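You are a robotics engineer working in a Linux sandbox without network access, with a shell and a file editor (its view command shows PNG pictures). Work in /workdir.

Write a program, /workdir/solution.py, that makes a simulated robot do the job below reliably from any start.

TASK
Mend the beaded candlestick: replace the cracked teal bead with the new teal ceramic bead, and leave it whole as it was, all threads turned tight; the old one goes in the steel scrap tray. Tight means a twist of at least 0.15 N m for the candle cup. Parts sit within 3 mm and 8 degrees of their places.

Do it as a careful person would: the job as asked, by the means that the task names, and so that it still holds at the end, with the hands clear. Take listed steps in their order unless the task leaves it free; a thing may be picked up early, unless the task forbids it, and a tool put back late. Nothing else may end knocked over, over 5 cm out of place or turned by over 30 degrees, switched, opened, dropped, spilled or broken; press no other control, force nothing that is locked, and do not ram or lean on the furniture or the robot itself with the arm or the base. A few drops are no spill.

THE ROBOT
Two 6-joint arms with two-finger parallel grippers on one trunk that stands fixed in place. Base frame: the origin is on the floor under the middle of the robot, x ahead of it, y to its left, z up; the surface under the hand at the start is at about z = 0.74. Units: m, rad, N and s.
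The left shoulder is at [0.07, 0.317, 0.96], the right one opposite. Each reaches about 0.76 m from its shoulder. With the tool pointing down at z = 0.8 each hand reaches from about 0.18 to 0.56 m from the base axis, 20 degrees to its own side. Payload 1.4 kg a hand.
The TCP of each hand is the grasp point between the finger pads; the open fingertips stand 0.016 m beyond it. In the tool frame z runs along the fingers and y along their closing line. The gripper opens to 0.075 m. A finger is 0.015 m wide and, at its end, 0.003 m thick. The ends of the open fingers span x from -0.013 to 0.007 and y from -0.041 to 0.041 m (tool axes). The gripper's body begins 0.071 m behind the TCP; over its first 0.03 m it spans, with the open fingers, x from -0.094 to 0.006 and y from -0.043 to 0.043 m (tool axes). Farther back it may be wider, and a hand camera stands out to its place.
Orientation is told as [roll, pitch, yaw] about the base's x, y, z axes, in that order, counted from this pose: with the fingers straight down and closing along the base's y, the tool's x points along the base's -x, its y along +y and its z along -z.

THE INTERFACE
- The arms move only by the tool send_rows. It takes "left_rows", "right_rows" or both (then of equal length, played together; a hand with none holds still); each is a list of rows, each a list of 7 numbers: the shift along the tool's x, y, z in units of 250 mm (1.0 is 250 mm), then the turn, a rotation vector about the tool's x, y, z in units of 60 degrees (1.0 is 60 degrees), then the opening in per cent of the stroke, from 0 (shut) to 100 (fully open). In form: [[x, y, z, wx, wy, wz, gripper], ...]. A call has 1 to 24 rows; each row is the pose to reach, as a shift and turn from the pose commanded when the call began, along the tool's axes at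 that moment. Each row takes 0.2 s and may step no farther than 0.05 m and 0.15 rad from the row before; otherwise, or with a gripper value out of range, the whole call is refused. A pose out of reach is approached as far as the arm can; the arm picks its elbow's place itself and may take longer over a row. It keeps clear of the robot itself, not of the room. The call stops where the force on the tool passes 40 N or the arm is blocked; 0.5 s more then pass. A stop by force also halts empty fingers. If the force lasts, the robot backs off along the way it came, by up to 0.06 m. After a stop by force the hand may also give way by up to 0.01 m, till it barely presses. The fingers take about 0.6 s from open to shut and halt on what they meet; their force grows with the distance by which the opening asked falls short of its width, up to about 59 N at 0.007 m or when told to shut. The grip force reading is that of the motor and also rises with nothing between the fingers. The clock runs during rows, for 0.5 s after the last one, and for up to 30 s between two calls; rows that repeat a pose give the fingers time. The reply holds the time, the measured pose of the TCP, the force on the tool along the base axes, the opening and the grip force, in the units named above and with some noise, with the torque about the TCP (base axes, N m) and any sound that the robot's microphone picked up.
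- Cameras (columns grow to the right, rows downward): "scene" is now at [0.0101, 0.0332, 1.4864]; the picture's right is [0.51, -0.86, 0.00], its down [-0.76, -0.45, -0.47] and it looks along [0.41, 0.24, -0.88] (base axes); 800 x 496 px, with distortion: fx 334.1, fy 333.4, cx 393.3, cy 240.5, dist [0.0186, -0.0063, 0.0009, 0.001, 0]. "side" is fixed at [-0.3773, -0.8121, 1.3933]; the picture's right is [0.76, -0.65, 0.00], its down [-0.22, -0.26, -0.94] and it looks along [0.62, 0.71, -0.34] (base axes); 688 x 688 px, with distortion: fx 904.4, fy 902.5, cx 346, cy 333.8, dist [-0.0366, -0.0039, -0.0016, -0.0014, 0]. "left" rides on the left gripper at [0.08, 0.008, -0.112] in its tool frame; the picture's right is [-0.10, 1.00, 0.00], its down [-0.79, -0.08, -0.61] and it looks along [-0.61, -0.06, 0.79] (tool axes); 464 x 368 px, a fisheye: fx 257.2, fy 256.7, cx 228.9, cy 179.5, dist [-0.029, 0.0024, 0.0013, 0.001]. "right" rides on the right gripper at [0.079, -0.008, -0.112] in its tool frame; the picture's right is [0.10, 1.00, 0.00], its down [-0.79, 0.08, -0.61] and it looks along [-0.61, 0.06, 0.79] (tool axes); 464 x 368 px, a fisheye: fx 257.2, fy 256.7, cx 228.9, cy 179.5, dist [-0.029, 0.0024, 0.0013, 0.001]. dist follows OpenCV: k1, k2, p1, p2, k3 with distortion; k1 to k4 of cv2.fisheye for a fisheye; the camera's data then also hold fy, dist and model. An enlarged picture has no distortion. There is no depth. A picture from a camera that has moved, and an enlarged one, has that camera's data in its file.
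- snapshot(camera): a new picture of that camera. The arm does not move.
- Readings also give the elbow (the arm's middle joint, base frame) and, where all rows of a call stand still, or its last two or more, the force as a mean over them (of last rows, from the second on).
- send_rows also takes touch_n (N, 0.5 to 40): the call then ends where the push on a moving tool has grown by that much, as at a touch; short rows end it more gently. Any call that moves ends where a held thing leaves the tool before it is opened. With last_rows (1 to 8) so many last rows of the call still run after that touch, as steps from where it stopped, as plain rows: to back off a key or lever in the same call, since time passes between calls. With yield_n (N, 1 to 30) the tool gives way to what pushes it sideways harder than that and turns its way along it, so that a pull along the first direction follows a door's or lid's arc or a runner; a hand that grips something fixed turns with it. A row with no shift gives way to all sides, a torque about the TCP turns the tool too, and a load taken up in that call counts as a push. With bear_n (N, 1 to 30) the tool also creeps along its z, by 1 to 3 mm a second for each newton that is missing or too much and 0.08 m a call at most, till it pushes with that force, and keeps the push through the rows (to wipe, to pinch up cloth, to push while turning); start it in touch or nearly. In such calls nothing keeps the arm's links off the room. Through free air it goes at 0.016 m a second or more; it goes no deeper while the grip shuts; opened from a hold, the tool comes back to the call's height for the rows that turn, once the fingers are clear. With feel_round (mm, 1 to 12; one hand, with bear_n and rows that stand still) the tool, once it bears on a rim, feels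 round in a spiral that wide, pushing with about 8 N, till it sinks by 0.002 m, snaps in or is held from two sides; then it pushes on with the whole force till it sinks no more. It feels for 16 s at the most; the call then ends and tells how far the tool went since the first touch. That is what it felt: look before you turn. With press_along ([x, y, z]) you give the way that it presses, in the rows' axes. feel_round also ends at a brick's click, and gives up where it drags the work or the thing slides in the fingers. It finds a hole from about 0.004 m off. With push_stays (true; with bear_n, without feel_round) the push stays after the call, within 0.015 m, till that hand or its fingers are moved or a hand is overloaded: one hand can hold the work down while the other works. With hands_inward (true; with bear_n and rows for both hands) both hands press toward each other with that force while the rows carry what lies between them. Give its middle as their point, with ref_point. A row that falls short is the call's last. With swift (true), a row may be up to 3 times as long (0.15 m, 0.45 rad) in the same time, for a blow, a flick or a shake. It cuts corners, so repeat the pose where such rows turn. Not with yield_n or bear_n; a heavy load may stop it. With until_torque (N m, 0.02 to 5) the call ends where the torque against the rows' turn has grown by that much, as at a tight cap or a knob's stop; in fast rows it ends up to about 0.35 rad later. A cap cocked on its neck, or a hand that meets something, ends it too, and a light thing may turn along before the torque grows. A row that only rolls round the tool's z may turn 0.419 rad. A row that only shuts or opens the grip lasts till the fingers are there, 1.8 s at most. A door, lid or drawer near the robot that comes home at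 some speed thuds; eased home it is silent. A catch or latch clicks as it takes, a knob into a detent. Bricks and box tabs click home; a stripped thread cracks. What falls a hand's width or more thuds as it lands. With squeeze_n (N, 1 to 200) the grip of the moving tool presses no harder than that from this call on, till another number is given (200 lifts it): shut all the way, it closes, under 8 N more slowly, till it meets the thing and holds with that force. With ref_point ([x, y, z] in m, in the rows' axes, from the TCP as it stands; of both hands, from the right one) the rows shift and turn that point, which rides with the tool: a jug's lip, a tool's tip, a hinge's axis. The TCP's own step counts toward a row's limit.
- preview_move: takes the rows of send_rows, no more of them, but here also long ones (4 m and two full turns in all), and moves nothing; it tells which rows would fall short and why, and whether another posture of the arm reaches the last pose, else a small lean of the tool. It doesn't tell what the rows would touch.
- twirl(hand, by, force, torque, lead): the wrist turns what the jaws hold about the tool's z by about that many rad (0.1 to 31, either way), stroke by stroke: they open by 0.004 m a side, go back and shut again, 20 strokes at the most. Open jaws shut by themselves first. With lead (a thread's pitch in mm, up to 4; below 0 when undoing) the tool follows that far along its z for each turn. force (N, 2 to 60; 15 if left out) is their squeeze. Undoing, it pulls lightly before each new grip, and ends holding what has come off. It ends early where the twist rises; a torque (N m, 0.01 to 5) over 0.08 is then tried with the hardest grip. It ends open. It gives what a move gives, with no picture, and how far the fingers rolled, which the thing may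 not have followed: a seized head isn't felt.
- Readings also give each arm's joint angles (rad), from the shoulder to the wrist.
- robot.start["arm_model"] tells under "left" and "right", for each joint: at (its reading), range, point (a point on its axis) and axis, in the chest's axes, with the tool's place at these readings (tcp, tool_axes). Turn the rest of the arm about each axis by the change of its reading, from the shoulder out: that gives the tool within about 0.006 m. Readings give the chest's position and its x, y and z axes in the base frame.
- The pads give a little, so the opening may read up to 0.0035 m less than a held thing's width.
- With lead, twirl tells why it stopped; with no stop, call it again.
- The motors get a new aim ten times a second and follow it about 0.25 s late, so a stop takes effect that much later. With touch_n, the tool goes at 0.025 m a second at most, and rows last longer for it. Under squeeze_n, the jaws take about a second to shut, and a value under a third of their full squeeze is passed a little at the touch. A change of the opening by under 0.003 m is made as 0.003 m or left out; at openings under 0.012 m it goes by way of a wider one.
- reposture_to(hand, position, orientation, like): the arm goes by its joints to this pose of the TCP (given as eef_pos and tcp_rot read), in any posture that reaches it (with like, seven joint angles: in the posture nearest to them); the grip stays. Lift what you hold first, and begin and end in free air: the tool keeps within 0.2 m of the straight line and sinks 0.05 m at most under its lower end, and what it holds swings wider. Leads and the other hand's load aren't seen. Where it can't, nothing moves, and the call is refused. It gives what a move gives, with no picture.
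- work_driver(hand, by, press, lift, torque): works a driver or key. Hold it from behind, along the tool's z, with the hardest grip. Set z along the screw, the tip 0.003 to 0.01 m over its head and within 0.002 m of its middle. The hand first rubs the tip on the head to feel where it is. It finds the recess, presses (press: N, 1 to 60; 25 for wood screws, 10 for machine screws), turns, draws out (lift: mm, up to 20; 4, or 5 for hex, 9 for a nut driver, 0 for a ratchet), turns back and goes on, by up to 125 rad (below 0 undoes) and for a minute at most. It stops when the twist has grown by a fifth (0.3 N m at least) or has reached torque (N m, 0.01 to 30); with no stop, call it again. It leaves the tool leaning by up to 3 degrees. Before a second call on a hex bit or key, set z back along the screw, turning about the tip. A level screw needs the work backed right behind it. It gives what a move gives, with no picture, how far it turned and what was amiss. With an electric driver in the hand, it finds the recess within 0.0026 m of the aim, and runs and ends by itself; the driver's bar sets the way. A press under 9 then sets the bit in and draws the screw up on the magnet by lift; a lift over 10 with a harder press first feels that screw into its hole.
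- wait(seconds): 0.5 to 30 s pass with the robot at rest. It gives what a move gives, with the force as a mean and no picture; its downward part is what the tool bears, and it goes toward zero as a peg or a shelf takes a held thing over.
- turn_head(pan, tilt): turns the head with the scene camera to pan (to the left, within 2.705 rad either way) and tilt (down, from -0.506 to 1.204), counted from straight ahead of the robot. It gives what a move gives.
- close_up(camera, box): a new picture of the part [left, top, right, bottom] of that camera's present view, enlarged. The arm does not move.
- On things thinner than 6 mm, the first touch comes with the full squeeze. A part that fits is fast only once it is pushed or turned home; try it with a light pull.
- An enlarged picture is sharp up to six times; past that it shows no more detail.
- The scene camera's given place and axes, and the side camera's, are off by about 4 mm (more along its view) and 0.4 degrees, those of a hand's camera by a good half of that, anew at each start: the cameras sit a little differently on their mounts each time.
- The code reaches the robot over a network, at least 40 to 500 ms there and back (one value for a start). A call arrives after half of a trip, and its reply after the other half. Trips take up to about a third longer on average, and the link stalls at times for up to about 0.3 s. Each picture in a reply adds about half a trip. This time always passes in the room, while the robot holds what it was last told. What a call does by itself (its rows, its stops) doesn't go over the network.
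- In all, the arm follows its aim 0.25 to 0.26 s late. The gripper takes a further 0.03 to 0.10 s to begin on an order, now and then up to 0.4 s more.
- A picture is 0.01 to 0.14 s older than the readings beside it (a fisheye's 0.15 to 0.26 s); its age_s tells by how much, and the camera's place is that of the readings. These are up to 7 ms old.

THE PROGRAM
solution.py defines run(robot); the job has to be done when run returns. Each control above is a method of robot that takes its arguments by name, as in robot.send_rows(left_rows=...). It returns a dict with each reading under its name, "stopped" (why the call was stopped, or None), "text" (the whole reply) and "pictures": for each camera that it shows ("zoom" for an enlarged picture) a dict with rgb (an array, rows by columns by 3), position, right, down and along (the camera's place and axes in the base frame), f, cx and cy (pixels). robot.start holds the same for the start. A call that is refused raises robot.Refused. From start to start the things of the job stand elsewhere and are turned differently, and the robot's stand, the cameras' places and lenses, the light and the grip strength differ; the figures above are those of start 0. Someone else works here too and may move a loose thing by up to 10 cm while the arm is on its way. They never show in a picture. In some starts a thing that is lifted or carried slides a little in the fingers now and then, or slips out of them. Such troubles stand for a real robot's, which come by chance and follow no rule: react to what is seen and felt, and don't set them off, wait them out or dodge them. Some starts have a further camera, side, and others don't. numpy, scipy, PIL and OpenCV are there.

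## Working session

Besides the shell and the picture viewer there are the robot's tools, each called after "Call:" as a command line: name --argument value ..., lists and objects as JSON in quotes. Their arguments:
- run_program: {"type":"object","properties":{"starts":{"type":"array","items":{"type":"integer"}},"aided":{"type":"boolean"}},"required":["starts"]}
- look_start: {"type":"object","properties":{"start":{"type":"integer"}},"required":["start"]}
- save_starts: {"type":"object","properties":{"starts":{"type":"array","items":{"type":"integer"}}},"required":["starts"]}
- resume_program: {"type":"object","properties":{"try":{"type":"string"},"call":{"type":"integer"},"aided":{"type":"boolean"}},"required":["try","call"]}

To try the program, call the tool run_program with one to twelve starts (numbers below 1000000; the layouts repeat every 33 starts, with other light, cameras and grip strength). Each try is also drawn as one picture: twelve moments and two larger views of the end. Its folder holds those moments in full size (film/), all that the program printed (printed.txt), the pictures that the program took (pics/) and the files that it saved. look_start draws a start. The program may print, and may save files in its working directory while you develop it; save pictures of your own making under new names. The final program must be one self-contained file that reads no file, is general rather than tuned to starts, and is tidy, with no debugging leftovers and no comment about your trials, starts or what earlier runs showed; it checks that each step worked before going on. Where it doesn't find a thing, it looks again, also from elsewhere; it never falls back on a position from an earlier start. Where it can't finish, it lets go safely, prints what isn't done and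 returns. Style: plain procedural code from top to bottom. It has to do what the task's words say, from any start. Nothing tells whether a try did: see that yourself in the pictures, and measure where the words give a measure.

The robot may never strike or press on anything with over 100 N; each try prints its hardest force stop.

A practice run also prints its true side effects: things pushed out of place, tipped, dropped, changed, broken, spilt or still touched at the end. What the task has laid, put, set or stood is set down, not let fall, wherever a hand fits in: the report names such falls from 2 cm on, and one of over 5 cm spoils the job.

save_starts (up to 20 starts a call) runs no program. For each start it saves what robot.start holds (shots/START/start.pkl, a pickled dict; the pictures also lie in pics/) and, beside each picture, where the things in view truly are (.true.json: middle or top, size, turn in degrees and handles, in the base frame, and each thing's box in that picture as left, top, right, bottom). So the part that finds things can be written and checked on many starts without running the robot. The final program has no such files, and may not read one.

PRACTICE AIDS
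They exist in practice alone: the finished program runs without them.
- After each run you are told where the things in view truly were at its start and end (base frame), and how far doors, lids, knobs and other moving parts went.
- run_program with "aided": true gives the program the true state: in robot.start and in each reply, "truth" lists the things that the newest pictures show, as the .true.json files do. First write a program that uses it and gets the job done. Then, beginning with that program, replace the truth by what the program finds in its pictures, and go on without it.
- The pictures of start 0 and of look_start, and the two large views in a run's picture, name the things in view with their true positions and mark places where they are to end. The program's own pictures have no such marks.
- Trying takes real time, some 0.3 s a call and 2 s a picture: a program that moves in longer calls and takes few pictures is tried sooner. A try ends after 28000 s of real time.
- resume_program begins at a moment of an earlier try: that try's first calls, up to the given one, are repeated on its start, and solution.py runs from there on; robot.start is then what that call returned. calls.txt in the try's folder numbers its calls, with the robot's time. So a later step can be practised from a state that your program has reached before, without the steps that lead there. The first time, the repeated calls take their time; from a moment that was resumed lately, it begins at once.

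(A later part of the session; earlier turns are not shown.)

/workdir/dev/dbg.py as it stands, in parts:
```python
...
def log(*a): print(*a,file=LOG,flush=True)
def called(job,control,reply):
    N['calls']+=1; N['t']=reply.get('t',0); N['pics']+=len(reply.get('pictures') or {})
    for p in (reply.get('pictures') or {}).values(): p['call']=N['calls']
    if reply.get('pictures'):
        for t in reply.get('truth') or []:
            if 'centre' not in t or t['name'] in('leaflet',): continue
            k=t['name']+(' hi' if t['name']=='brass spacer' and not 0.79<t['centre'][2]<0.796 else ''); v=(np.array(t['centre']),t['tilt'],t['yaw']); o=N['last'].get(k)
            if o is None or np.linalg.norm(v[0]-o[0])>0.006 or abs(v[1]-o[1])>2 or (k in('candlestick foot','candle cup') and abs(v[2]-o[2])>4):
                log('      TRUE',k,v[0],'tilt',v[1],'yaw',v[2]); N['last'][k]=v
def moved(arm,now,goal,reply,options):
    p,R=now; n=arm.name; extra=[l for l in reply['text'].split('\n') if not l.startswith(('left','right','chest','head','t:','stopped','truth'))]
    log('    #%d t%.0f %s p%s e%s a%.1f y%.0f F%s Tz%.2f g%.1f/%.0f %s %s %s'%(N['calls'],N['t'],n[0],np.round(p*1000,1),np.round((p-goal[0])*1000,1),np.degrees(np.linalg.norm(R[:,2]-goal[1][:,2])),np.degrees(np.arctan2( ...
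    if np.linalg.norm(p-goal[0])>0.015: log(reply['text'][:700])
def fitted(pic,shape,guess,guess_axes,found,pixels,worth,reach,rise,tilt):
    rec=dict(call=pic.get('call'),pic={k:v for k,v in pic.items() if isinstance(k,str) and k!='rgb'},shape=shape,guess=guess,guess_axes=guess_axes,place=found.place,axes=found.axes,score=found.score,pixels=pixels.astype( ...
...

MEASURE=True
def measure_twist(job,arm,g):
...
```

Call:
run_program --starts '[2,3,4,5,6,7,9,13,25,27,28,30]' --aided true

```text
start 2: the program crashed; ended at 251 s after 136 calls; force stops 0; side effects: w stick foot is still touched; picture: runs/018_start2/film.png
truly, at the start (base frame, m): candlestick foot middle [0.41, 0.248, 0.817], turned -114.0 degrees; blue ceramic bead middle [0.41, 0.248, 0.774], turned -114.0 degrees; brass spacer middle [0.41, 0.248, 0.793], turned -114.0 degrees; teal ceramic bead middle [0.45, 0.106, 0.755], turned -110.0 degrees; brass spacer middle [0.41, 0.248, 0.836], turned -114.0 degrees; red melon bead middle [0.41, 0.248, 0.853], turned -114.0 degrees; white ceramic bead middle [0.41, 0.248, 0.874], turned -114.0 degrees; candle cup middle [0.41, 0.248, 0.902], turned -114.0 degrees; cracked teal bead middle [0.41, 0.248, 0.814], turned -114.0 degrees; w scrap tray top [0.54, -0.1, 0.744], turned -90.0 degrees; steel scrap tray middle [0.54, -0.1, 0.75], turned -90.0 degrees
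truly, at the end (base frame, m): candlestick foot middle [0.417, 0.246, 0.857], turned -112.0 degrees; blue ceramic bead middle [0.418, 0.246, 0.815], turned -112.0 degrees; brass spacer middle [0.418, 0.246, 0.833], turned -112.0 degrees; teal ceramic bead middle [0.45, 0.106, 0.755], turned -110.0 degrees; brass spacer middle [0.417, 0.247, 0.876], turned -113.0 degrees; red melon bead middle [0.418, 0.246, 0.894], turned -113.0 degrees; white ceramic bead middle [0.353, 0.348, 0.749], turned -95.0 degrees; candle cup middle [0.354, 0.156, 0.759], turned -133.0 degrees; cracked teal bead middle [0.417, 0.246, 0.855], turned -112.0 degrees; w scrap tray top [0.54, -0.1, 0.744], turned -90.0 degrees; leaflet middle [0.686, 0.282, 0.873], turned -83.0 degrees; steel scrap tray middle [0.54, -0.1, 0.75], turned -90.0 degrees
Trying again: the fingers missed the cup part.
Trying again: the hand was stopped on its way.
Traceback (most recent call last):
  File "solution.py", line 1288, in attempt
    step(*arguments)
    ~~~~^^^^^^^^^^^^
  File "solution.py", line 1147, in take_off
    move(arm, np.r_[pose(arm)[0][:2], job.table + CRUISE - 0.005], step=0.012)
    ~~~~^^^^^^^^^^^^^^^^^^^^^^^^^^^^^^^^^^^^^^^^^^^^^^^^^^^^^^^^^^^^^^^^^^^^^^
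  File "solution.py", line 470, in move
    raise Mishap("the hand was stopped on its way")
<run_path>.Mishap: the hand was stopped on its way

During handling of the above exception, another exception occurred:

Traceback (most recent call last):
  File "solution.py", line 1326, in run
    mend(job)
    ~~~~^^^^^
  File "solution.py", line 1310, in mend
    attempt(job, take_off, arm)
    ~~~~~~~^^^^^^^^^^^^^^^^^^^^
  File "solution.py", line 1296, in attempt
    recover(job)
    ~~~~~~~^^^^^
  File "solution.py", line 1266, in recover
    move(arm, np.r_[pose(arm)[0][:2], job.table + CRUISE], step=0.012)
    ~~~~^^^^^^^^^^^^^^^^^^^^^^^^^^^^^^^^^^^^^^^^^^^^^^^^^^^^^^^^^^^^^^
  File "solution.py", line 469, in move
    if play(arm, line(now, (tcp, now[1] if axes is None else axes), step)):
       ~~~~^^^^^^^^^^^^^^^^^^^^^^^^^^^^^^^^^^^^^^^^^^^^^^^^^^^^^^^^^^^^^^^
  File "solution.py", line 452, in play
    raise Mishap(f"the {arm.held} part is not in the fingers")
<run_path>.Mishap: the red part is not in the fingers

start 3: the program crashed; ended at 277 s after 152 calls; force stops 0; side effects: none; picture: runs/018_start3/film.png
truly, at the start (base frame, m): candlestick foot middle [0.302, 0.135, 0.817], turned -96.0 degrees; blue ceramic bead middle [0.302, 0.135, 0.774], turned -96.0 degrees; brass spacer middle [0.302, 0.135, 0.793], turned -96.0 degrees; teal ceramic bead middle [0.468, 0.277, 0.755], turned 176.0 degrees; brass spacer middle [0.302, 0.135, 0.836], turned -96.0 degrees; red melon bead middle [0.302, 0.135, 0.853], turned -96.0 degrees; white ceramic bead middle [0.302, 0.135, 0.874], turned -96.0 degrees; candle cup middle [0.302, 0.135, 0.902], turned -96.0 degrees; cracked teal bead middle [0.302, 0.135, 0.814], turned -96.0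 degrees; w scrap tray top [0.44, -0.1, 0.744], turned -90.0 degrees; steel scrap tray middle [0.44, -0.1, 0.75], turned -90.0 degrees; leaflet middle [0.659, 0.124, 0.873], turned -82.0 degrees; pack of steel rods middle [0.825, -0.28, 0.77], turned -87.0 degrees
truly, at the end (base frame, m): candlestick foot middle [0.303, 0.145, 0.817], turned -94.0 degrees; blue ceramic bead middle [0.303, 0.145, 0.774], turned -94.0 degrees; brass spacer middle [0.303, 0.145, 0.793], turned -94.0 degrees; teal ceramic bead middle [0.468, 0.277, 0.755], turned 176.0 degrees; brass spacer middle [0.374, 0.321, 0.746], turned -54.0 degrees; red melon bead middle [0.285, 0.04, 0.751], turned -111.0 degrees; white ceramic bead middle [0.403, 0.098, 0.749], turned -137.0 degrees; candle cup middle [0.387, 0.217, 0.759], turned -81.0 degrees; cracked teal bead middle [0.303, 0.146, 0.814], turned -94.0 degrees; w scrap tray top [0.44, -0.1, 0.744], turned -90.0 degrees; steel scrap tray middle [0.44, -0.1, 0.75], turned -90.0 degrees; leaflet middle [0.659, 0.124, 0.873], turned -82.0 degrees
Trying again: the hand was stopped on its way.
Traceback (most recent call last):
  File "solution.py", line 1288, in attempt
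    step(*arguments)
    ~~~~^^^^^^^^^^^^
  File "solution.py", line 1147, in take_off
    move(arm, np.r_[pose(arm)[0][:2], job.table + CRUISE - 0.005], step=0.012)
    ~~~~^^^^^^^^^^^^^^^^^^^^^^^^^^^^^^^^^^^^^^^^^^^^^^^^^^^^^^^^^^^^^^^^^^^^^^
  File "solution.py", line 470, in move
    raise Mishap("the hand was stopped on its way")
<run_path>.Mishap: the hand was stopped on its way

During handling of the above exception, another exception occurred:

Traceback (most recent call last):
  File "solution.py", line 1326, in run
    mend(job)
    ~~~~^^^^^
  File "solution.py", line 1310, in mend
    attempt(job, take_off, arm)
    ~~~~~~~^^^^^^^^^^^^^^^^^^^^
  File "solution.py", line 1296, in attempt
    recover(job)
    ~~~~~~~^^^^^
  File "solution.py", line 1268, in recover
    park(arm)
    ~~~~^^^^^
  File "solution.py", line 897, in park
    return set_down(arm, place, axes)
  File "solution.py", line 873, in set_down
    travel(arm, grip_point(place, PARTS[name].tip, axes) + UP * HOVER, axes)
    ~~~~~~^^^^^^^^^^^^^^^^^^^^^^^^^^^^^^^^^^^^^^^^^^^^^^^^^^^^^^^^^^^^^^^^^^
  File "solution.py", line 530, in travel
    if play(arm, path, gaps[:-1] + [arm.gap if gap is None else gap]):
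       ~~~~^^^^^^^^^^^^^^^^^^^^^^^^^^^^^^^^^^^^^^^^^^^^^^^^^^^^^^^^^^
  File "solution.py", line 452, in play
    raise Mishap(f"the {arm.held} part is not in the fingers")
<run_path>.Mishap: the old part is not in the fingers

start 4: the program ran to its end; ended at 605 s after 362 calls; force stops 0; side effects: none; picture: runs/018_start4/film.png
truly, at the start (base frame, m): candlestick foot middle [0.335, 0.139, 0.817], turned -107.0 degrees; blue ceramic bead middle [0.335, 0.139, 0.774], turned -107.0 degrees; brass spacer middle [0.335, 0.139, 0.793], turned -107.0 degrees; teal ceramic bead middle [0.31, 0.318, 0.755], turned -15.0 degrees; brass spacer middle [0.335, 0.139, 0.836], turned -107.0 degrees; red melon bead middle [0.335, 0.139, 0.853], turned -107.0 degrees; white ceramic bead middle [0.335, 0.139, 0.874], turned -107.0 degrees; candle cup middle [0.335, 0.139, 0.902], turned -107.0 degrees; cracked teal bead middle [0.335, 0.139, 0.814], turned -107.0 degrees; w scrap tray top [0.44, -0.05, 0.744], turned -90.0 degrees; steel scrap tray middle [0.44, -0.05, 0.75], turned -90.0 degrees; leaflet middle [0.647, 0.215, 0.873], turned -96.0 degrees; pack of steel rods middle [0.825, -0.23, 0.77], turned -87.0 degrees
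truly, at the end (base frame, m): candlestick foot middle [0.334, 0.139, 0.817], turned -108.0 degrees; blue ceramic bead middle [0.334, 0.139, 0.774], turned -108.0 degrees; brass spacer middle [0.334, 0.139, 0.793], turned -108.0 degrees; teal ceramic bead middle [0.334, 0.14, 0.814], turned -49.0 degrees; brass spacer middle [0.334, 0.139, 0.836], turned -107.0 degrees; red melon bead middle [0.334, 0.139, 0.853], turned -107.0 degrees; white ceramic bead middle [0.334, 0.139, 0.874], turned -108.0 degrees; candle cup middle [0.334, 0.139, 0.902], turned -73.0 degrees; cracked teal bead middle [0.45, -0.057, 0.759], turned -118.0 degrees; w scrap tray top [0.44, -0.05, 0.744], turned -90.0 degrees
Done.

start 5: the program ran to its end; ended at 209 s after 111 calls; force stops 0; side effects: none; picture: runs/018_start5/film.png
truly, at the start (base frame, m): candlestick foot middle [0.451, 0.18, 0.817], turned -99.0 degrees; blue ceramic bead middle [0.451, 0.18, 0.774], turned -99.0 degrees; brass spacer middle [0.451, 0.18, 0.793], turned -99.0 degrees; teal ceramic bead middle [0.494, 0.386, 0.755], turned 157.0 degrees; brass spacer middle [0.451, 0.18, 0.836], turned -99.0 degrees; red melon bead middle [0.451, 0.18, 0.853], turned -99.0 degrees; white ceramic bead middle [0.451, 0.18, 0.874], turned -99.0 degrees; candle cup middle [0.451, 0.18, 0.902], turned -99.0 degrees; cracked teal bead middle [0.451, 0.18, 0.814], turned -99.0 degrees; w scrap tray top [0.59, -0.05, 0.744], turned -90.0 degrees; steel scrap tray middle [0.59, -0.05, 0.75], turned -90.0 degrees
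truly, at the end (base frame, m): candlestick foot middle [0.451, 0.18, 0.817], turned -99.0 degrees; blue ceramic bead middle [0.451, 0.18, 0.774], turned -99.0 degrees; brass spacer middle [0.451, 0.18, 0.793], turned -99.0 degrees; teal ceramic bead middle [0.494, 0.386, 0.755], turned 157.0 degrees; brass spacer middle [0.451, 0.18, 0.836], turned -99.0 degrees; red melon bead middle [0.451, 0.18, 0.853], turned -99.0 degrees; white ceramic bead middle [0.451, 0.18, 0.874], turned -99.0 degrees; candle cup middle [0.451, 0.18, 0.902], turned -99.0 degrees; cracked teal bead middle [0.451, 0.18, 0.814], turned -99.0 degrees; w scrap tray top [0.59, -0.05, 0.744], turned -90.0 degrees
Trying again: the candlestick is not where it was.
Trying again: the candlestick is not where it was.
Trying again: the candlestick is not where it was.
Trying again: the candlestick is not where it was.
Trying again: the candlestick is not where it was.
Trying again: the candlestick is not where it was.
Trying again: the candlestick is not where it was.
Trying again: the candlestick is not where it was.
Trying again: the candlestick is not where it was.
Trying again: the candlestick is not where it was.
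Trying again: the candlestick is not where it was.
Trying again: the candlestick is not where it was.
Trying again: the candlestick is not where it was.
Not done: the candlestick is not where it was.

start 6: the program ran to its end; ended at 646 s after 372 calls; force stops 0; side effects: none; picture: runs/018_start6/film.png
truly, at the start (base frame, m): candlestick foot middle [0.411, 0.102, 0.817], turned -101.0 degrees; blue ceramic bead middle [0.411, 0.102, 0.774], turned -101.0 degrees; brass spacer middle [0.411, 0.102, 0.793], turned -101.0 degrees; teal ceramic bead middle [0.304, 0.103, 0.755], turned 142.0 degrees; brass spacer middle [0.411, 0.102, 0.836], turned -101.0 degrees; red melon bead middle [0.411, 0.102, 0.853], turned -101.0 degrees; white ceramic bead middle [0.411, 0.102, 0.874], turned -101.0 degrees; candle cup middle [0.411, 0.102, 0.902], turned -101.0 degrees; cracked teal bead middle [0.411, 0.102, 0.814], turned -101.0 degrees; w scrap tray top [0.44, -0.15, 0.744], turned -90.0 degrees; steel scrap tray middle [0.44, -0.15, 0.75], turned -90.0 degrees; leaflet middle [0.69, 0.171, 0.873], turned -86.0 degrees
truly, at the end (base frame, m): candlestick foot middle [0.408, 0.138, 0.817], turned -98.0 degrees; blue ceramic bead middle [0.408, 0.138, 0.774], turned -98.0 degrees; brass spacer middle [0.408, 0.138, 0.793], turned -98.0 degrees; teal ceramic bead middle [0.304, 0.103, 0.755], turned 142.0 degrees; brass spacer middle [0.437, 0.317, 0.746], turned -70.0 degrees; red melon bead middle [0.481, 0.229, 0.751], turned -84.0 degrees; white ceramic bead middle [0.374, 0.037, 0.749], turned -116.0 degrees; candle cup middle [0.376, 0.244, 0.759], turned -77.0 degrees; cracked teal bead middle [0.225, 0.008, 0.755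], turned -159.0 degrees; w scrap tray top [0.44, -0.15, 0.744], turned -90.0 degrees
Trying again: the hand fell short of its aim.
Trying again: the hand fell short of its aim.
Trying again: the hand fell short of its aim.
Trying again: the hand fell short of its aim.
Trying again: the hand fell short of its aim.
Trying again: the hand fell short of its aim.
Trying again: the hand fell short of its aim.
Trying again: the hand fell short of its aim.
Trying again: the hand fell short of its aim.
Trying again: the hand fell short of its aim.
Trying again: the hand fell short of its aim.
Trying again: the hand fell short of its aim.
Trying again: the hand fell short of its aim.
Not done: the hand fell short of its aim.

start 7: the program crashed; ended at 655 s after 372 calls; force stops 0; side effects: none; picture: runs/018_start7/film.png
truly, at the start (base frame, m): candlestick foot middle [0.547, 0.19, 0.817], turned -42.0 degrees; blue ceramic bead middle [0.547, 0.19, 0.774], turned -42.0 degrees; brass spacer middle [0.547, 0.19, 0.793], turned -42.0 degrees; teal ceramic bead middle [0.385, 0.101, 0.755], turned -94.0 degrees; brass spacer middle [0.547, 0.19, 0.836], turned -42.0 degrees; red melon bead middle [0.547, 0.19, 0.853], turned -42.0 degrees; white ceramic bead middle [0.547, 0.19, 0.874], turned -42.0 degrees; candle cup middle [0.547, 0.19, 0.902], turned -42.0 degrees; cracked teal bead middle [0.547, 0.19, 0.814], turned -42.0 degrees; w scrap tray top [0.518, -0.039, 0.744], turned -35.0 degrees; steel scrap tray middle [0.518, -0.039, 0.75], turned -35.0 degrees
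truly, at the end (base frame, m): candlestick foot middle [0.432, 0.226, 0.817], turned -38.0 degrees; blue ceramic bead middle [0.432, 0.226, 0.774], turned -38.0 degrees; brass spacer middle [0.432, 0.226, 0.793], turned -38.0 degrees; teal ceramic bead middle [0.385, 0.101, 0.755], turned -94.0 degrees; brass spacer middle [0.483, 0.125, 0.746], turned -27.0 degrees; red melon bead middle [0.513, 0.304, 0.751], turned -49.0 degrees; white ceramic bead middle [0.379, 0.422, 0.749], turned 19.0 degrees; candle cup middle [0.424, 0.333, 0.759], turned -27.0 degrees; cracked teal bead middle [0.365, -0.036, 0.761], turned -157.0 degrees; w scrap tray top [0.518, -0.039, 0.744], turned -35.0 degrees; steel scrap tray middle [0.518, -0.039, 0.75], turned -35.0 degrees; leaflet middle [0.762, 0.054, 0.873], turned -82.0 degrees
Trying again: the tray is not where it was.
Trying again: the tray is not where it was.
Trying again: the tray is not where it was.
Trying again: the tray is not where it was.
Trying again: the tray is not where it was.
Trying again: the tray is not where it was.
Trying again: the tray is not where it was.
Trying again: the hand was stopped on its way.
Traceback (most recent call last):
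  File "solution.py", line 1288, in attempt
    step(*arguments)
    ~~~~^^^^^^^^^^^^
  File "solution.py", line 958, in discard
    put_in_tray(arm)
    ~~~~~~~~~~~^^^^^
  File "solution.py", line 945, in put_in_tray
    travel(arm, way_up(arm, grip_point(place, PARTS["old"].tip, axes))[1], axes)
    ~~~~~~^^^^^^^^^^^^^^^^^^^^^^^^^^^^^^^^^^^^^^^^^^^^^^^^^^^^^^^^^^^^^^^^^^^^^^
  File "solution.py", line 531, in travel
    raise Mishap("the hand was stopped on its way")
<run_path>.Mishap: the hand was stopped on its way

During handling of the above exception, another exception occurred:

Traceback (most recent call last):
  File "solution.py", line 1326, in run
    mend(job)
    ~~~~^^^^^
  File "solution.py", line 1312, in mend
    attempt(job, discard, job)
    ~~~~~~~^^^^^^^^^^^^^^^^^^^
  File "solution.py", line 1296, in attempt
    recover(job)
    ~~~~~~~^^^^^
  File "solution.py", line 1268, in recover
    park(arm)
    ~~~~^^^^^
  File "solution.py", line 897, in park
    return set_down(arm, place, axes)
  File "solution.py", line 873, in set_down
    travel(arm, grip_point(place, PARTS[name].tip, axes) + UP * HOVER, axes)
    ~~~~~~^^^^^^^^^^^^^^^^^^^^^^^^^^^^^^^^^^^^^^^^^^^^^^^^^^^^^^^^^^^^^^^^^^
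  File "solution.py", line 530, in travel
    if play(arm, path, gaps[:-1] + [arm.gap if gap is None else gap]):
       ~~~~^^^^^^^^^^^^^^^^^^^^^^^^^^^^^^^^^^^^^^^^^^^^^^^^^^^^^^^^^^
  File "solution.py", line 452, in play
    raise Mishap(f"the {arm.held} part is not in the fingers")
<run_path>.Mishap: the old part is not in the fingers

start 9: the program ran to its end; ended at 266 s after 126 calls; force stops 0; side effects: none; picture: runs/018_start9/film.png
truly, at the start (base frame, m): candlestick foot middle [0.449, 0.007, 0.817], turned -13.0 degrees; blue ceramic bead middle [0.449, 0.007, 0.774], turned -13.0 degrees; brass spacer middle [0.449, 0.007, 0.793], turned -13.0 degrees; teal ceramic bead middle [0.411, 0.162, 0.755], turned -55.0 degrees; brass spacer middle [0.449, 0.007, 0.836], turned -13.0 degrees; red melon bead middle [0.449, 0.007, 0.853], turned -13.0 degrees; white ceramic bead middle [0.449, 0.007, 0.874], turned -13.0 degrees; candle cup middle [0.449, 0.007, 0.902], turned -13.0 degrees; cracked teal bead middle [0.449, 0.007, 0.814], turned -13.0 degrees; w scrap tray top [0.49, -0.2, 0.744], turned -90.0 degrees; steel scrap tray middle [0.49, -0.2, 0.75], turned -90.0 degrees
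truly, at the end (base frame, m): candlestick foot middle [0.341, 0.036, 0.817], turned -13.0 degrees; blue ceramic bead middle [0.341, 0.036, 0.774], turned -13.0 degrees; brass spacer middle [0.341, 0.036, 0.793], turned -13.0 degrees; teal ceramic bead middle [0.411, 0.162, 0.755], turned -55.0 degrees; brass spacer middle [0.341, 0.036, 0.836], turned -13.0 degrees; red melon bead middle [0.341, 0.036, 0.853], turned -13.0 degrees; white ceramic bead middle [0.341, 0.036, 0.874], turned -13.0 degrees; candle cup middle [0.341, 0.036, 0.902], turned -13.0 degrees; cracked teal bead middle [0.341, 0.036, 0.814], turned -13.0 degrees; w scrap tray top [0.49, -0.2, 0.744], turned -90.0 degrees
Trying again: the candlestick is not where it was.
Trying again: the candlestick is not where it was.
Trying again: the candlestick is not where it was.
Trying again: the candlestick is not where it was.
Trying again: the candlestick is not where it was.
Trying again: the candlestick is not where it was.
Trying again: the candlestick is not where it was.
Trying again: the candlestick is not where it was.
Trying again: the candlestick is not where it was.
Trying again: the candlestick is not where it was.
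Trying again: the candlestick is not where it was.
Trying again: the candlestick is not where it was.
Trying again: the candlestick is not where it was.
Not done: the candlestick is not where it was.

start 13: the program crashed; ended at 477 s after 268 calls; force stops 0; side effects: w stick cracked was dropped, not set down; picture: runs/018_start13/film.png
truly, at the start (base frame, m): candlestick foot middle [0.542, 0.15, 0.817], turned -53.0 degrees; blue ceramic bead middle [0.542, 0.15, 0.774], turned -53.0 degrees; brass spacer middle [0.542, 0.15, 0.793], turned -53.0 degrees; teal ceramic bead middle [0.487, 0.427, 0.755], turned -25.0 degrees; brass spacer middle [0.542, 0.15, 0.836], turned -53.0 degrees; red melon bead middle [0.542, 0.15, 0.853], turned -53.0 degrees; white ceramic bead middle [0.542, 0.15, 0.874], turned -53.0 degrees; candle cup middle [0.542, 0.15, 0.902], turned -53.0 degrees; cracked teal bead middle [0.542, 0.15, 0.814], turned -53.0 degrees; w scrap tray top [0.54, -0.05, 0.744], turned -90.0 degrees; steel scrap tray middle [0.54, -0.05, 0.75], turned -90.0 degrees
truly, at the end (base frame, m): candlestick foot middle [0.413, 0.17, 0.817], turned -53.0 degrees; blue ceramic bead middle [0.413, 0.17, 0.774], turned -53.0 degrees; brass spacer middle [0.413, 0.17, 0.793], turned -53.0 degrees; teal ceramic bead middle [0.487, 0.427, 0.755], turned -25.0 degrees; brass spacer middle [0.402, 0.363, 0.746], turned -23.0 degrees; red melon bead middle [0.355, 0.275, 0.751], turned -38.0 degrees; white ceramic bead middle [0.371, 0.067, 0.749], turned -70.0 degrees; candle cup middle [0.445, 0.275, 0.759], turned 176.0 degrees; cracked teal bead middle [0.427, -0.138, 0.755], turned 128.0 degrees; w scrap tray top [0.54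, -0.05, 0.744], turned -90.0 degrees; steel scrap tray middle [0.54, -0.05, 0.75], turned -90.0 degrees
Trying again: the tray is not where it was.
Trying again: the tray is not where it was.
Trying again: the tray is not where it was.
Trying again: the hand was stopped on its way.
Traceback (most recent call last):
  File "solution.py", line 1288, in attempt
    step(*arguments)
    ~~~~^^^^^^^^^^^^
  File "solution.py", line 958, in discard
    put_in_tray(arm)
    ~~~~~~~~~~~^^^^^
  File "solution.py", line 945, in put_in_tray
    travel(arm, way_up(arm, grip_point(place, PARTS["old"].tip, axes))[1], axes)
    ~~~~~~^^^^^^^^^^^^^^^^^^^^^^^^^^^^^^^^^^^^^^^^^^^^^^^^^^^^^^^^^^^^^^^^^^^^^^
  File "solution.py", line 531, in travel
    raise Mishap("the hand was stopped on its way")
<run_path>.Mishap: the hand was stopped on its way

During handling of the above exception, another exception occurred:

Traceback (most recent call last):
  File "solution.py", line 1326, in run
    mend(job)
    ~~~~^^^^^
  File "solution.py", line 1312, in mend
    attempt(job, discard, job)
    ~~~~~~~^^^^^^^^^^^^^^^^^^^
  File "solution.py", line 1296, in attempt
    recover(job)
    ~~~~~~~^^^^^
  File "solution.py", line 1268, in recover
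    park(arm)
    ~~~~^^^^^
  File "solution.py", line 897, in park
    return set_down(arm, place, axes)
  File "solution.py", line 873, in set_down
    travel(arm, grip_point(place, PARTS[name].tip, axes) + UP * HOVER, axes)
    ~~~~~~^^^^^^^^^^^^^^^^^^^^^^^^^^^^^^^^^^^^^^^^^^^^^^^^^^^^^^^^^^^^^^^^^^
  File "solution.py", line 530, in travel
    if play(arm, path, gaps[:-1] + [arm.gap if gap is None else gap]):
       ~~~~^^^^^^^^^^^^^^^^^^^^^^^^^^^^^^^^^^^^^^^^^^^^^^^^^^^^^^^^^^
  File "solution.py", line 452, in play
    raise Mishap(f"the {arm.held} part is not in the fingers")
<run_path>.Mishap: the old part is not in the fingers

start 25: the program ran to its end; ended at 432 s after 209 calls; force stops 0; side effects: none; picture: runs/018_start25/film.png
truly, at the start (base frame, m): candlestick foot middle [0.454, -0.085, 0.817], turned -74.0 degrees; blue ceramic bead middle [0.454, -0.085, 0.774], turned -74.0 degrees; brass spacer middle [0.454, -0.085, 0.793], turned -74.0 degrees; teal ceramic bead middle [0.529, 0.11, 0.755], turned 150.0 degrees; brass spacer middle [0.454, -0.085, 0.836], turned -74.0 degrees; red melon bead middle [0.454, -0.085, 0.853], turned -74.0 degrees; white ceramic bead middle [0.454, -0.085, 0.874], turned -74.0 degrees; candle cup middle [0.454, -0.085, 0.902], turned -74.0 degrees; cracked teal bead middle [0.454, -0.085, 0.814], turned -74.0 degrees; w scrap tray top [0.311, -0.311, 0.744], turned -135.0 degrees; steel scrap tray middle [0.311, -0.311, 0.75], turned -135.0 degrees; leaflet middle [0.665, -0.297, 0.873], turned -145.0 degrees
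truly, at the end (base frame, m): candlestick foot middle [0.403, -0.14, 0.817], turned -73.0 degrees; blue ceramic bead middle [0.403, -0.14, 0.774], turned -73.0 degrees; brass spacer middle [0.403, -0.14, 0.793], turned -73.0 degrees; teal ceramic bead middle [0.542, -0.028, 0.761], turned 11.0 degrees; brass spacer middle [0.433, -0.35, 0.746], turned -176.0 degrees; red melon bead middle [0.382, -0.024, 0.751], turned -57.0 degrees; white ceramic bead middle [0.43, -0.246, 0.749], turned -90.0 degrees; candle cup middle [0.309, -0.083, 0.759], turned -52.0 degrees; cracked teal bead middle [0.313, -0.311, 0.759], turned -102.0 degrees; w scrap tray top [0.311, -0.311, 0.744], turned -135.0 degrees; steel scrap tray middle [0.311, -0.311, 0.75], turned -135.0 degrees; pack of steel rods middle [0.456, -0.711, 0.77], turned -132.0 degrees
Trying again: the new part is not in the fingers.
Not done: the candlestick, the tray or a loose part is nowhere to be seen.

start 27: the program ran to its end; ended at 765 s after 465 calls; force stops 0; side effects: none; picture: runs/018_start27/film.png
truly, at the start (base frame, m): candlestick foot middle [0.458, -0.021, 0.817], turned -124.0 degrees; blue ceramic bead middle [0.458, -0.021, 0.774], turned -124.0 degrees; brass spacer middle [0.458, -0.021, 0.793], turned -124.0 degrees; teal ceramic bead middle [0.543, 0.127, 0.755], turned 44.0 degrees; brass spacer middle [0.458, -0.021, 0.836], turned -124.0 degrees; red melon bead middle [0.458, -0.021, 0.853], turned -124.0 degrees; white ceramic bead middle [0.458, -0.021, 0.874], turned -124.0 degrees; candle cup middle [0.458, -0.021, 0.902], turned -124.0 degrees; cracked teal bead middle [0.458, -0.021, 0.814], turned -124.0 degrees; w scrap tray top [0.54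, -0.2, 0.744], turned -90.0 degrees; steel scrap tray middle [0.54, -0.2, 0.75], turned -90.0 degrees
truly, at the end (base frame, m): candlestick foot middle [0.46, -0.017, 0.817], turned -126.0 degrees; blue ceramic bead middle [0.46, -0.017, 0.774], turned -127.0 degrees; brass spacer middle [0.46, -0.017, 0.793], turned -127.0 degrees; teal ceramic bead middle [0.46, -0.017, 0.814], turned 46.0 degrees; brass spacer middle [0.461, -0.018, 0.836], turned -127.0 degrees; red melon bead middle [0.46, -0.017, 0.853], turned -130.0 degrees; white ceramic bead middle [0.461, -0.017, 0.874], turned -127.0 degrees; candle cup middle [0.46, -0.017, 0.902], turned -83.0 degrees; cracked teal bead middle [0.543, -0.204, 0.759], turned 132.0 degrees; w scrap tray top [0.54, -0.2, 0.744], turned -90.0 degrees
Trying again: the fingers missed the cup part.
Done.

start 28: the program ran to its end; ended at 479 s after 292 calls; force stops 0; side effects: none; picture: runs/018_start28/film.png
truly, at the start (base frame, m): candlestick foot middle [0.472, 0.232, 0.817], turned -97.0 degrees; blue ceramic bead middle [0.472, 0.232, 0.774], turned -97.0 degrees; brass spacer middle [0.472, 0.232, 0.793], turned -97.0 degrees; teal ceramic bead middle [0.581, 0.131, 0.755], turned 127.0 degrees; brass spacer middle [0.472, 0.232, 0.836], turned -97.0 degrees; red melon bead middle [0.472, 0.232, 0.853], turned -97.0 degrees; white ceramic bead middle [0.472, 0.232, 0.874], turned -97.0 degrees; candle cup middle [0.472, 0.232, 0.902], turned -97.0 degrees; cracked teal bead middle [0.472, 0.232, 0.814], turned -97.0 degrees; w scrap tray top [0.59, -0.05, 0.744], turned -90.0 degrees; steel scrap tray middle [0.59, -0.05, 0.75], turned -90.0 degrees
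truly, at the end (base frame, m): candlestick foot middle [0.435, 0.228, 0.817], turned -96.0 degrees; blue ceramic bead middle [0.435, 0.228, 0.774], turned -96.0 degrees; brass spacer middle [0.435, 0.228, 0.793], turned -96.0 degrees; teal ceramic bead middle [0.581, 0.131, 0.755], turned 127.0 degrees; brass spacer middle [0.392, 0.04, 0.746], turned -123.0 degrees; red melon bead middle [0.402, 0.426, 0.751], turned -61.0 degrees; white ceramic bead middle [0.389, 0.13, 0.749], turned -112.0 degrees; candle cup middle [0.447, 0.337, 0.759], turned -80.0 degrees; cracked teal bead middle [0.39, -0.11, 0.755], turned -122.0 degrees; w scrap tray top [0.59, -0.05, 0.744], turned -90.0 degrees
Trying again: the old part is not where it was.
Not done: the candlestick, the tray or a loose part is nowhere to be seen.

start 30: the program did not end by itself; ended at 34479 s after 20340 calls; force stops 0; side effects: w stick cracked is still touched; picture: runs/018_start30/film.png
truly, at the start (base frame, m): candlestick foot middle [0.45, 0.218, 0.817], turned -106.0 degrees; blue ceramic bead middle [0.45, 0.218, 0.774], turned -106.0 degrees; brass spacer middle [0.45, 0.218, 0.793], turned -106.0 degrees; teal ceramic bead middle [0.421, 0.377, 0.755], turned 72.0 degrees; brass spacer middle [0.45, 0.218, 0.836], turned -106.0 degrees; red melon bead middle [0.45, 0.218, 0.853], turned -106.0 degrees; white ceramic bead middle [0.45, 0.218, 0.874], turned -106.0 degrees; candle cup middle [0.45, 0.218, 0.902], turned -106.0 degrees; cracked teal bead middle [0.45, 0.218, 0.814], turned -106.0 degrees; w scrap tray top [0.619, 0.173, 0.744], turned 93.0 degrees; steel scrap tray middle [0.619, 0.173, 0.75], turned 93.0 degrees
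truly, at the end (base frame, m): candlestick foot middle [0.449, 0.217, 0.817], turned -104.0 degrees; blue ceramic bead middle [0.449, 0.217, 0.774], turned -104.0 degrees; brass spacer middle [0.449, 0.217, 0.793], turned -104.0 degrees; teal ceramic bead middle [0.421, 0.377, 0.755], turned 72.0 degrees; brass spacer middle [0.373, 0.033, 0.746], turned -178.0 degrees; red melon bead middle [0.405, 0.466, 0.751], turned -22.0 degrees; white ceramic bead middle [0.493, 0.317, 0.749], turned -136.0 degrees; candle cup middle [0.389, 0.123, 0.759], turned -113.0 degrees; cracked teal bead middle [0.374, -0.041, 0.756], turned 163.0 degrees; w scrap tray top [0.619, 0.173, 0.744], turned 93.0 degrees; steel scrap tray middle [0.619, 0.173, 0.75], turned 93.0 degrees
```

```bash
cd /workdir; df -h . | tail -1; du -sh runs/018_start30; grep -a "^==\|!!" runs/018_start30/log.txt | head -24
```

```text
/dev/vda        252G  3.6G   78G   5% /
1.1G	runs/018_start30
== take off cup
== set cup [405. 125. 739.] [-0.47  0.  ]
== take off white
== set white [510. 320. 739.] [-0.76  0.  ]
== take off red
== set red [420. 470. 739.] [1.24 0.  ]
== take off spacer
== set spacer [390.  35. 739.] [-1.48  0.  ]
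== take off old
== set old [390. -40. 739.] [-1.6  0. ]
== pick old [390. -40. 739.] [-1.6  0. ]
== set old [390. -40. 739.] [-1.6  0. ]
== pick old [390. -40. 739.] [-1.6  0. ]
== set old [390. -40. 739.] [-1.6  0. ]
== pick old [390. -40. 739.] [-1.6  0. ]
== set old [390. -40. 739.] [-1.6  0. ]
== pick old [390. -40. 739.] [-1.6  0. ]
== set old [390. -40. 739.] [-1.6  0. ]
== pick old [390. -40. 739.] [-1.6  0. ]
== set old [390. -40. 739.] [-1.6  0. ]
== pick old [390. -40. 739.] [-1.6  0. ]
== set old [390. -40. 739.] [-1.6  0. ]
== pick old [390. -40. 739.] [-1.6  0. ]
== set old [390. -40. 739.] [-1.6  0. ]
```

```bash
cd /workdir; for s in 2 3 4 5 6 7 9 13 25 27 28; do grep -a UNDO runs/018_start$s/log.txt; done; echo; grep -a -n -B12 -A12 -m1 "MISHAP" runs/018_start2/log.txt | cut -c1-260; echo ....; tail -22 runs/018_start2/log.txt | cut -c1-420; echo; echo START3;  tail -22 runs/018_start3/log.txt | cut -c1-420
```

```text
UNDO -45:-0.25(16) -41:-0.24(18) -36:-0.23(16) -32:-0.19(16) -28:-0.20(18) -24:-0.18(17) -20:-0.19(17) -15:-0.11(17) -11:-0.12(18) -6:-0.11(20) -2:-0.10(17) 2:-0.09(17) 7:-0.08(17) 11:-0.07(18)
UNDO 13:-0.22(17) 17:-0.23(19) 22:-0.19(20) 26:-0.19(19) 31:-0.17(18) 35:-0.13(16) 39:-0.17(16) 44:-0.12(16) 48:-0.15(17) 52:-0.10(16) 56:-0.07(20) 61:-0.08(19) 65:-0.07(18) 69:-0.06(17)

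31-== take off cup
32-    #15 t31 l p[415.6 250.3 948.5] e[-1.   0.3 -0.2] a0.2 y-111 F[-1 -1  0] Tz-0.05 g74.9/0   
33-   stick [416.9 249.4 738.3] 0.57
34-   top cup [ -0.13  -0.22 142.9 ] expected 143.0
35-   is cup score 0.64 colour 1.00
36-    #17 t33 l p[417.9 249.  919.3] e[ 1.1 -0.3  2.1] a0.3 y-111 F[3 0 1] Tz-0.01 g74.9/0   
37-   stick [418.  248.8 739.3] 0.56
38-   top cup [ -0.46  -0.08 142.71] expected 142.9
39-   is cup score 0.60 colour 1.00
40-    #19 t35 l p[417.  249.2 911.8] e[-0.5  0.5 -1.2] a0.4 y-111 F[0 0 2] Tz0.00 g74.9/0   
41-    #20 t37 l p[417.1 249.  911.1] e[ 0.1 -0.2 -0.8] a0.3 y-112 F[ 1 -1  1] Tz-0.01 g43.7/50 {'squeeze_n': 50}  
42-    #21 t38 l p[417.5 248.7 911.4] e[ 0.4 -0.3  0.4] a0.0 y-111 F[0 0 0] Tz0.00 g49.7/0   
43:!! MISHAP the fingers missed the cup part
44-    #22 t39 l p[418.6 248.6 948.1] e[ 1.  -0.1 -0.6] a0.1 y-111 F[ 0  1 -2] Tz-0.03 g49.7/0   
45-    #23 t44 l p[148.3 531.6 996.4] e[-1.8  1.5 -2.3] a0.2 y-0 F[0 0 0] Tz0.02 g49.7/0   
46-survey real 41 cpu 4
47-spot stick [407.9 247.  737.2] 0.56 0.68 3
48-spot tray [ 536.7 -100.9  738.7] 90.0 0.97
49-spot new [446.2 104.  738.2] 2
50-   is new score 0.76 colour 1.00
51-== take off cup
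52-    #28 t52 l p[408.6 245.8 950.9] e[ 0.7 -1.2  2.2] a0.2 y-112 F[-1  0  0] Tz0.02 g74.6/0   
53-   stick [417.2 250.1 737.9] 0.58
54-   top cup [ -0.17  -0.29 143.18] expected 143.0
55-   is cup score 0.67 colour 1.00
....
    #135 t249 l p[416.2 248.4 900.3] e[ -0.3  -0.5 -43.4] a0.0 y-8 F[ 0  0 -1] Tz0.02 g16.6/0  stopped in row 5 (left hand): the held thing left the tool; the commanded pose is now the measured one 
t: 248.8
left_eef_pos: [0.4099, 0.2474, 0.9001]
left_tcp_rot: [-0.015, 0.032, -0.157]
left_wrist_force: [-0.2, -0.2, -0.8]
left_wrist_torque: [-0.02, -0.05, 0.02]
left_finger_gap: 0.0166
left_finger_force: 0.0
left_joint angles: [0.143, 0.548, 0.0, 1.449, 1.178, 1.557, -0.014]
left_elbow: [0.2161, 0.2772, 1.1851]
right_eef_pos: [0.15, -0.5296, 1.0001]
right_tcp_rot: [-0.003, -0.002, 0.002]
right_wrist_force: [-0.3, 0.1, -0.2]
right_wrist_torque: [0.01, 0.0, 0.0]
right_finger_gap: 0.0749
right_finger_force: 0.1
right_joint angles: [-1.042, -0.026, 0.0, 1.772, 1.391, 1.571, -1.044]
right_elbow: [0.0672, -0.3109, 1.2239]
left joints allow a turn about the tool's z of: [2.094, -2.094]
chest posi
!! MISHAP the hand was stopped on its way
    #136 t250 l p[421.9 247.7 942.6] e[ 5.6 -0.7 -6.1] a0.9 y-8 F[ -1   0 -12] Tz0.04 g5.2/30   

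START3
    #139 t255 l p[362.4 320.2 764.6] e[1.6 0.3 0.5] a0.2 y4 F[0 0 1] Tz-0.04 g25.2/28   
    #140 t256 l p[360.5 320.  756.3] e[-0.3  0.1  1.2] a0.3 y4 F[3 1 8] Tz-0.04 g25.2/28   
    #141 t257 l p[360.5 316.6 756.4] e[ 0.1 -3.5  0.2] a0.7 y4 F[ 3 -2  7] Tz-0.03 g38.9/0   
    #142 t259 l p[358.6 321.9 803.1] e[-2.2  2.  -3. ] a0.4 y4 F[ 0  1 -1] Tz0.00 g39.2/0   
== take off old
    #143 t262 l p[290.4 142.8 930.1] e[ 0.3  0.2 -1.1] a0.3 y-34 F[ 1 -1  1] Tz0.00 g61.1/0   
      TRUE brass spacer hi [0.374 0.321 0.746] tilt 0 yaw -54.0
   stick [290.2 142.9 741.6] 0.69
   top old [-0.22  0.33 59.38] expected 59.0
   is old score 0.72 colour 0.91
    #145 t264 l p[290.8 142.3 848.7] e[ 0.8 -0.9  1.6] a0.3 y-34 F[0 0 2] Tz0.02 g61.1/0   
   stick [290.4 143.2 741.2] 0.65
   top old [ 0.03  0.06 58.46] expected 59.0
   is old score 0.68 colour 0.98
    #147 t266 l p[290.2 143.9 832.4] e[-0.2  0.7 -2.3] a0.1 y-34 F[-3  1  1] Tz0.03 g61.1/0   
    #148 t267 l p[290.2 143.7 834.1] e[-0.2  0.4 -0.6] a0.4 y-34 F[ 1 -1 -2] Tz0.00 g61.1/0   
    #149 t269 l p[290.  143.4 834.5] e[-0.1 -0.3  0.4] a0.3 y-34 F[0 0 0] Tz0.02 g42.2/17 {'squeeze_n': 20}  
    #150 t272 l p[289.9 143.6 934.5] e[ -0.1   0.2 -11.8] a0.1 y-35 F[-3  1 -1] Tz0.02 g30.3/0  stopped in row 9 (left hand): the held thing left the tool; the commanded pose is now the measured one 
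!! MISHAP the hand was stopped on its way
    #151 t273 l p[290.3 143.3 950. ] e[ 0.3 -0.3 -1.3] a0.1 y-35 F[-2  2 -2] Tz-0.01 g14.1/0   
== set old [225. -55. 741.] [-1.54  0.  ]
    #152 t276 l p[224.4 -53.7 826.6] e[-0.6  1.3  1.7] a0.4 y-88 F[1 0 0] Tz0.01 g0.7/0   
```

```bash
cd /workdir; rm -rf runs/018_start30/pics runs/018_start30/fits.pkl; head -c 60000 runs/018_start30/log.txt > /tmp/l30 && mv /tmp/l30 runs/018_start30/log.txt
python3 - <<'EOF'
p='/workdir/dev/dbg.py'; s=open(p).read()
s=s.replace("def called(job,control,reply):\n","def called(job,control,reply):\n    if time.time()-T0>2400 or reply.get('t',0)>1500: log('WATCHDOG'); raise SystemExit('watchdog')\n")
s=s.replace("""\n    if np.linalg.norm(p-goal[0])>0.015: log(reply['text'][:700])""","""\n    if np.linalg.norm(p-goal[0])>0.015: log('  TEXT',[l for l in reply['text'].split('\\n') if not l.startswith(('left_','right_','chest','head','t:','truth'))])""")
s=s.replace("MEASURE=True","MEASURE=False")
open(p,'w').write(s)
EOF
F='grep -a -v ^left_\|^right_\|^chest\|^t:\|^left.joints\|^right.joints'
for s in 7 13 25; do echo "START $s"; $F runs/018_start$s/log.txt | grep -a -B9 -A9 "left the tool\|not in the fingers" | cut -c1-250 | head -40; done
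```

```text
START 7
    #364 t643 r p[382.  -66.5 821.2] e[-0.3  0.9 -1.5] a0.3 y36 F[1 0 0] Tz0.01 g61.6/0   
   at [377.6 -54.1 739.3] [-0.2  0.1]
   is old score 0.61 colour 0.98
    #366 t645 r p[378.3 -55.7 820.2] e[ 0.7 -1.6 -1. ] a0.2 y36 F[1 0 0] Tz0.07 g61.6/0   
    #367 t646 r p[376.9 -54.3 775.8] e[-0.7 -0.2  1. ] a0.4 y36 F[-2 -2  2] Tz-0.03 g61.6/0   
   at [374.3 -54.3 739.4] [ 0.1 -0.2]
   is old score 0.52 colour 0.98
    #369 t648 r p[374.8 -53.6 763.9] e[0.5 0.7 1. ] a0.3 y36 F[1 0 2] Tz0.06 g61.6/0   
    #370 t650 r p[375.1 -53.6 763.7] e[ 0.3  0.  -0.2] a0.0 y36 F[0 1 2] Tz-0.02 g41.9/20 {'squeeze_n': 20}  
    #371 t653 r p[375.8 -54.5 919.4] e[-38.3  48.8 -29.8] a16.9 y36 F[ 0 -1  1] Tz0.00 g14.6/0  stopped in row 5 (right hand): the held thing left the tool; the commanded pose is now the measured one 
!! MISHAP the hand was stopped on its way
== set old [375. -55. 739.] [0.66 0.  ]
    #372 t655 r p[375.1 -55.  823.2] e[0.1 0.  0.5] a0.2 y38 F[0 0 2] Tz-0.04 g0.0/17   
START 13
    #260 t465 r p[382.1 -66.3 822.7] e[ 0.2 -1.3  0. ] a0.2 y36 F[0 0 1] Tz-0.02 g61.2/0   
   at [378.2 -57.8 739.7] [-0.2 -0.1]
   is old score 0.63 colour 0.99
    #262 t467 r p[378.4 -57.9 822.1] e[ 0.2 -0.1 -0.6] a0.1 y36 F[-4 -3  1] Tz0.07 g61.2/0   
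    #263 t468 r p[377.2 -57.4 775.7] e[-1.   0.4  0.5] a0.1 y36 F[2 1 1] Tz0.02 g61.2/0   
   at [375.8 -54.6 740.8] [ 0.2 -0.4]
   is old score 0.60 colour 0.99
    #265 t470 r p[375.1 -55.6 763.9] e[-0.7 -1.  -0.4] a0.5 y36 F[-3 -2  1] Tz0.02 g61.2/0   
    #266 t472 r p[375.3 -55.  763. ] e[ 0.2  0.6 -0.9] a0.2 y36 F[-2 -2  0] Tz0.00 g42.2/17 {'squeeze_n': 20}  
    #267 t475 r p[378.9 -60.3 949.3] e[-43.   57.7   0.1] a15.8 y36 F[-2 -1  0] Tz0.06 g24.8/0  stopped in row 6 (right hand): the held thing left the tool; the commanded pose is now the measured one 
!! MISHAP the hand was stopped on its way
== set old [375. -55. 739.] [0.66 0.  ]
    #268 t477 r p[375.  -53.6 823.9] e[-0.   1.4  1.2] a0.3 y38 F[0 0 1] Tz-0.03 g0.0/44   
START 25
   at [525.8 111.2 743.3] [-0.5 -0.5]
   is new score 0.61 colour 1.00
    #173 t376 r p[520.3 107.3 834.1] e[-0.6  0.4 -1.4] a0.2 y41 F[-6 -6  0] Tz0.01 g61.6/0   
    #174 t378 r p[520.3 106.3 782.4] e[-0.6 -0.6 -1.8] a0.3 y41 F[6 5 0] Tz0.00 g61.6/0   
   at [527.6 111.7 744.6] [-0.3 -0.3]
   is new score 0.43 colour 0.96
    #176 t380 r p[521.9 106.9 774.1] e[-0.9 -0.6  0.6] a0.1 y41 F[-6 -4  1] Tz-0.02 g61.6/0   
    #177 t382 r p[522.4 107.1 773. ] e[ 0.5  0.2 -1.1] a0.0 y41 F[-1 -1  1] Tz-0.01 g41.0/28 {'squeeze_n': 30}  
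== set new [ 225. -415.  740.] [-1.41  0.6 ]
    #178 t386 r p[429.8  25.  905.2] e[143.9 400.8 -45.2] a48.7 y41 F[0 1 0] Tz-0.02 g0.0/11  stopped in row 6 (right hand): the held thing left the tool; the commanded pose is now the measured one 
!! MISHAP the new part is not in the fingers
    #179 t388 r p[429.8  24.9 904.9] e[-0.  -0.1 -0.3] a0.1 y41 F[ 0  0 -1] Tz0.00 g61.6/0   
    #180 t393 r p[ 217.6 -518.7  993.2] e[ 1.5 -1.5 -0.6] a0.1 y5 F[ 3 -3  1] Tz-0.07 g61.6/0   
    #181 t395 r p[ 150.1 -530.4 1000.4] e[ 0.1 -0.5  0. ] a0.0 y0 F[2 0 2] Tz-0.06 g61.6/0   
      TRUE teal ceramic bead [ 0.542 -0.028  0.761] tilt 90 yaw 11.0
survey real 447 cpu 11
spot stick [ 402.  -142.9  737.2] 0.62 0.67 1
spot tray [ 310.4 -314.9  740.4] 50.0 0.88
spot cup [307.4 -86.2 739. ] 11
   is cup score 0.65 colour 1.00
```

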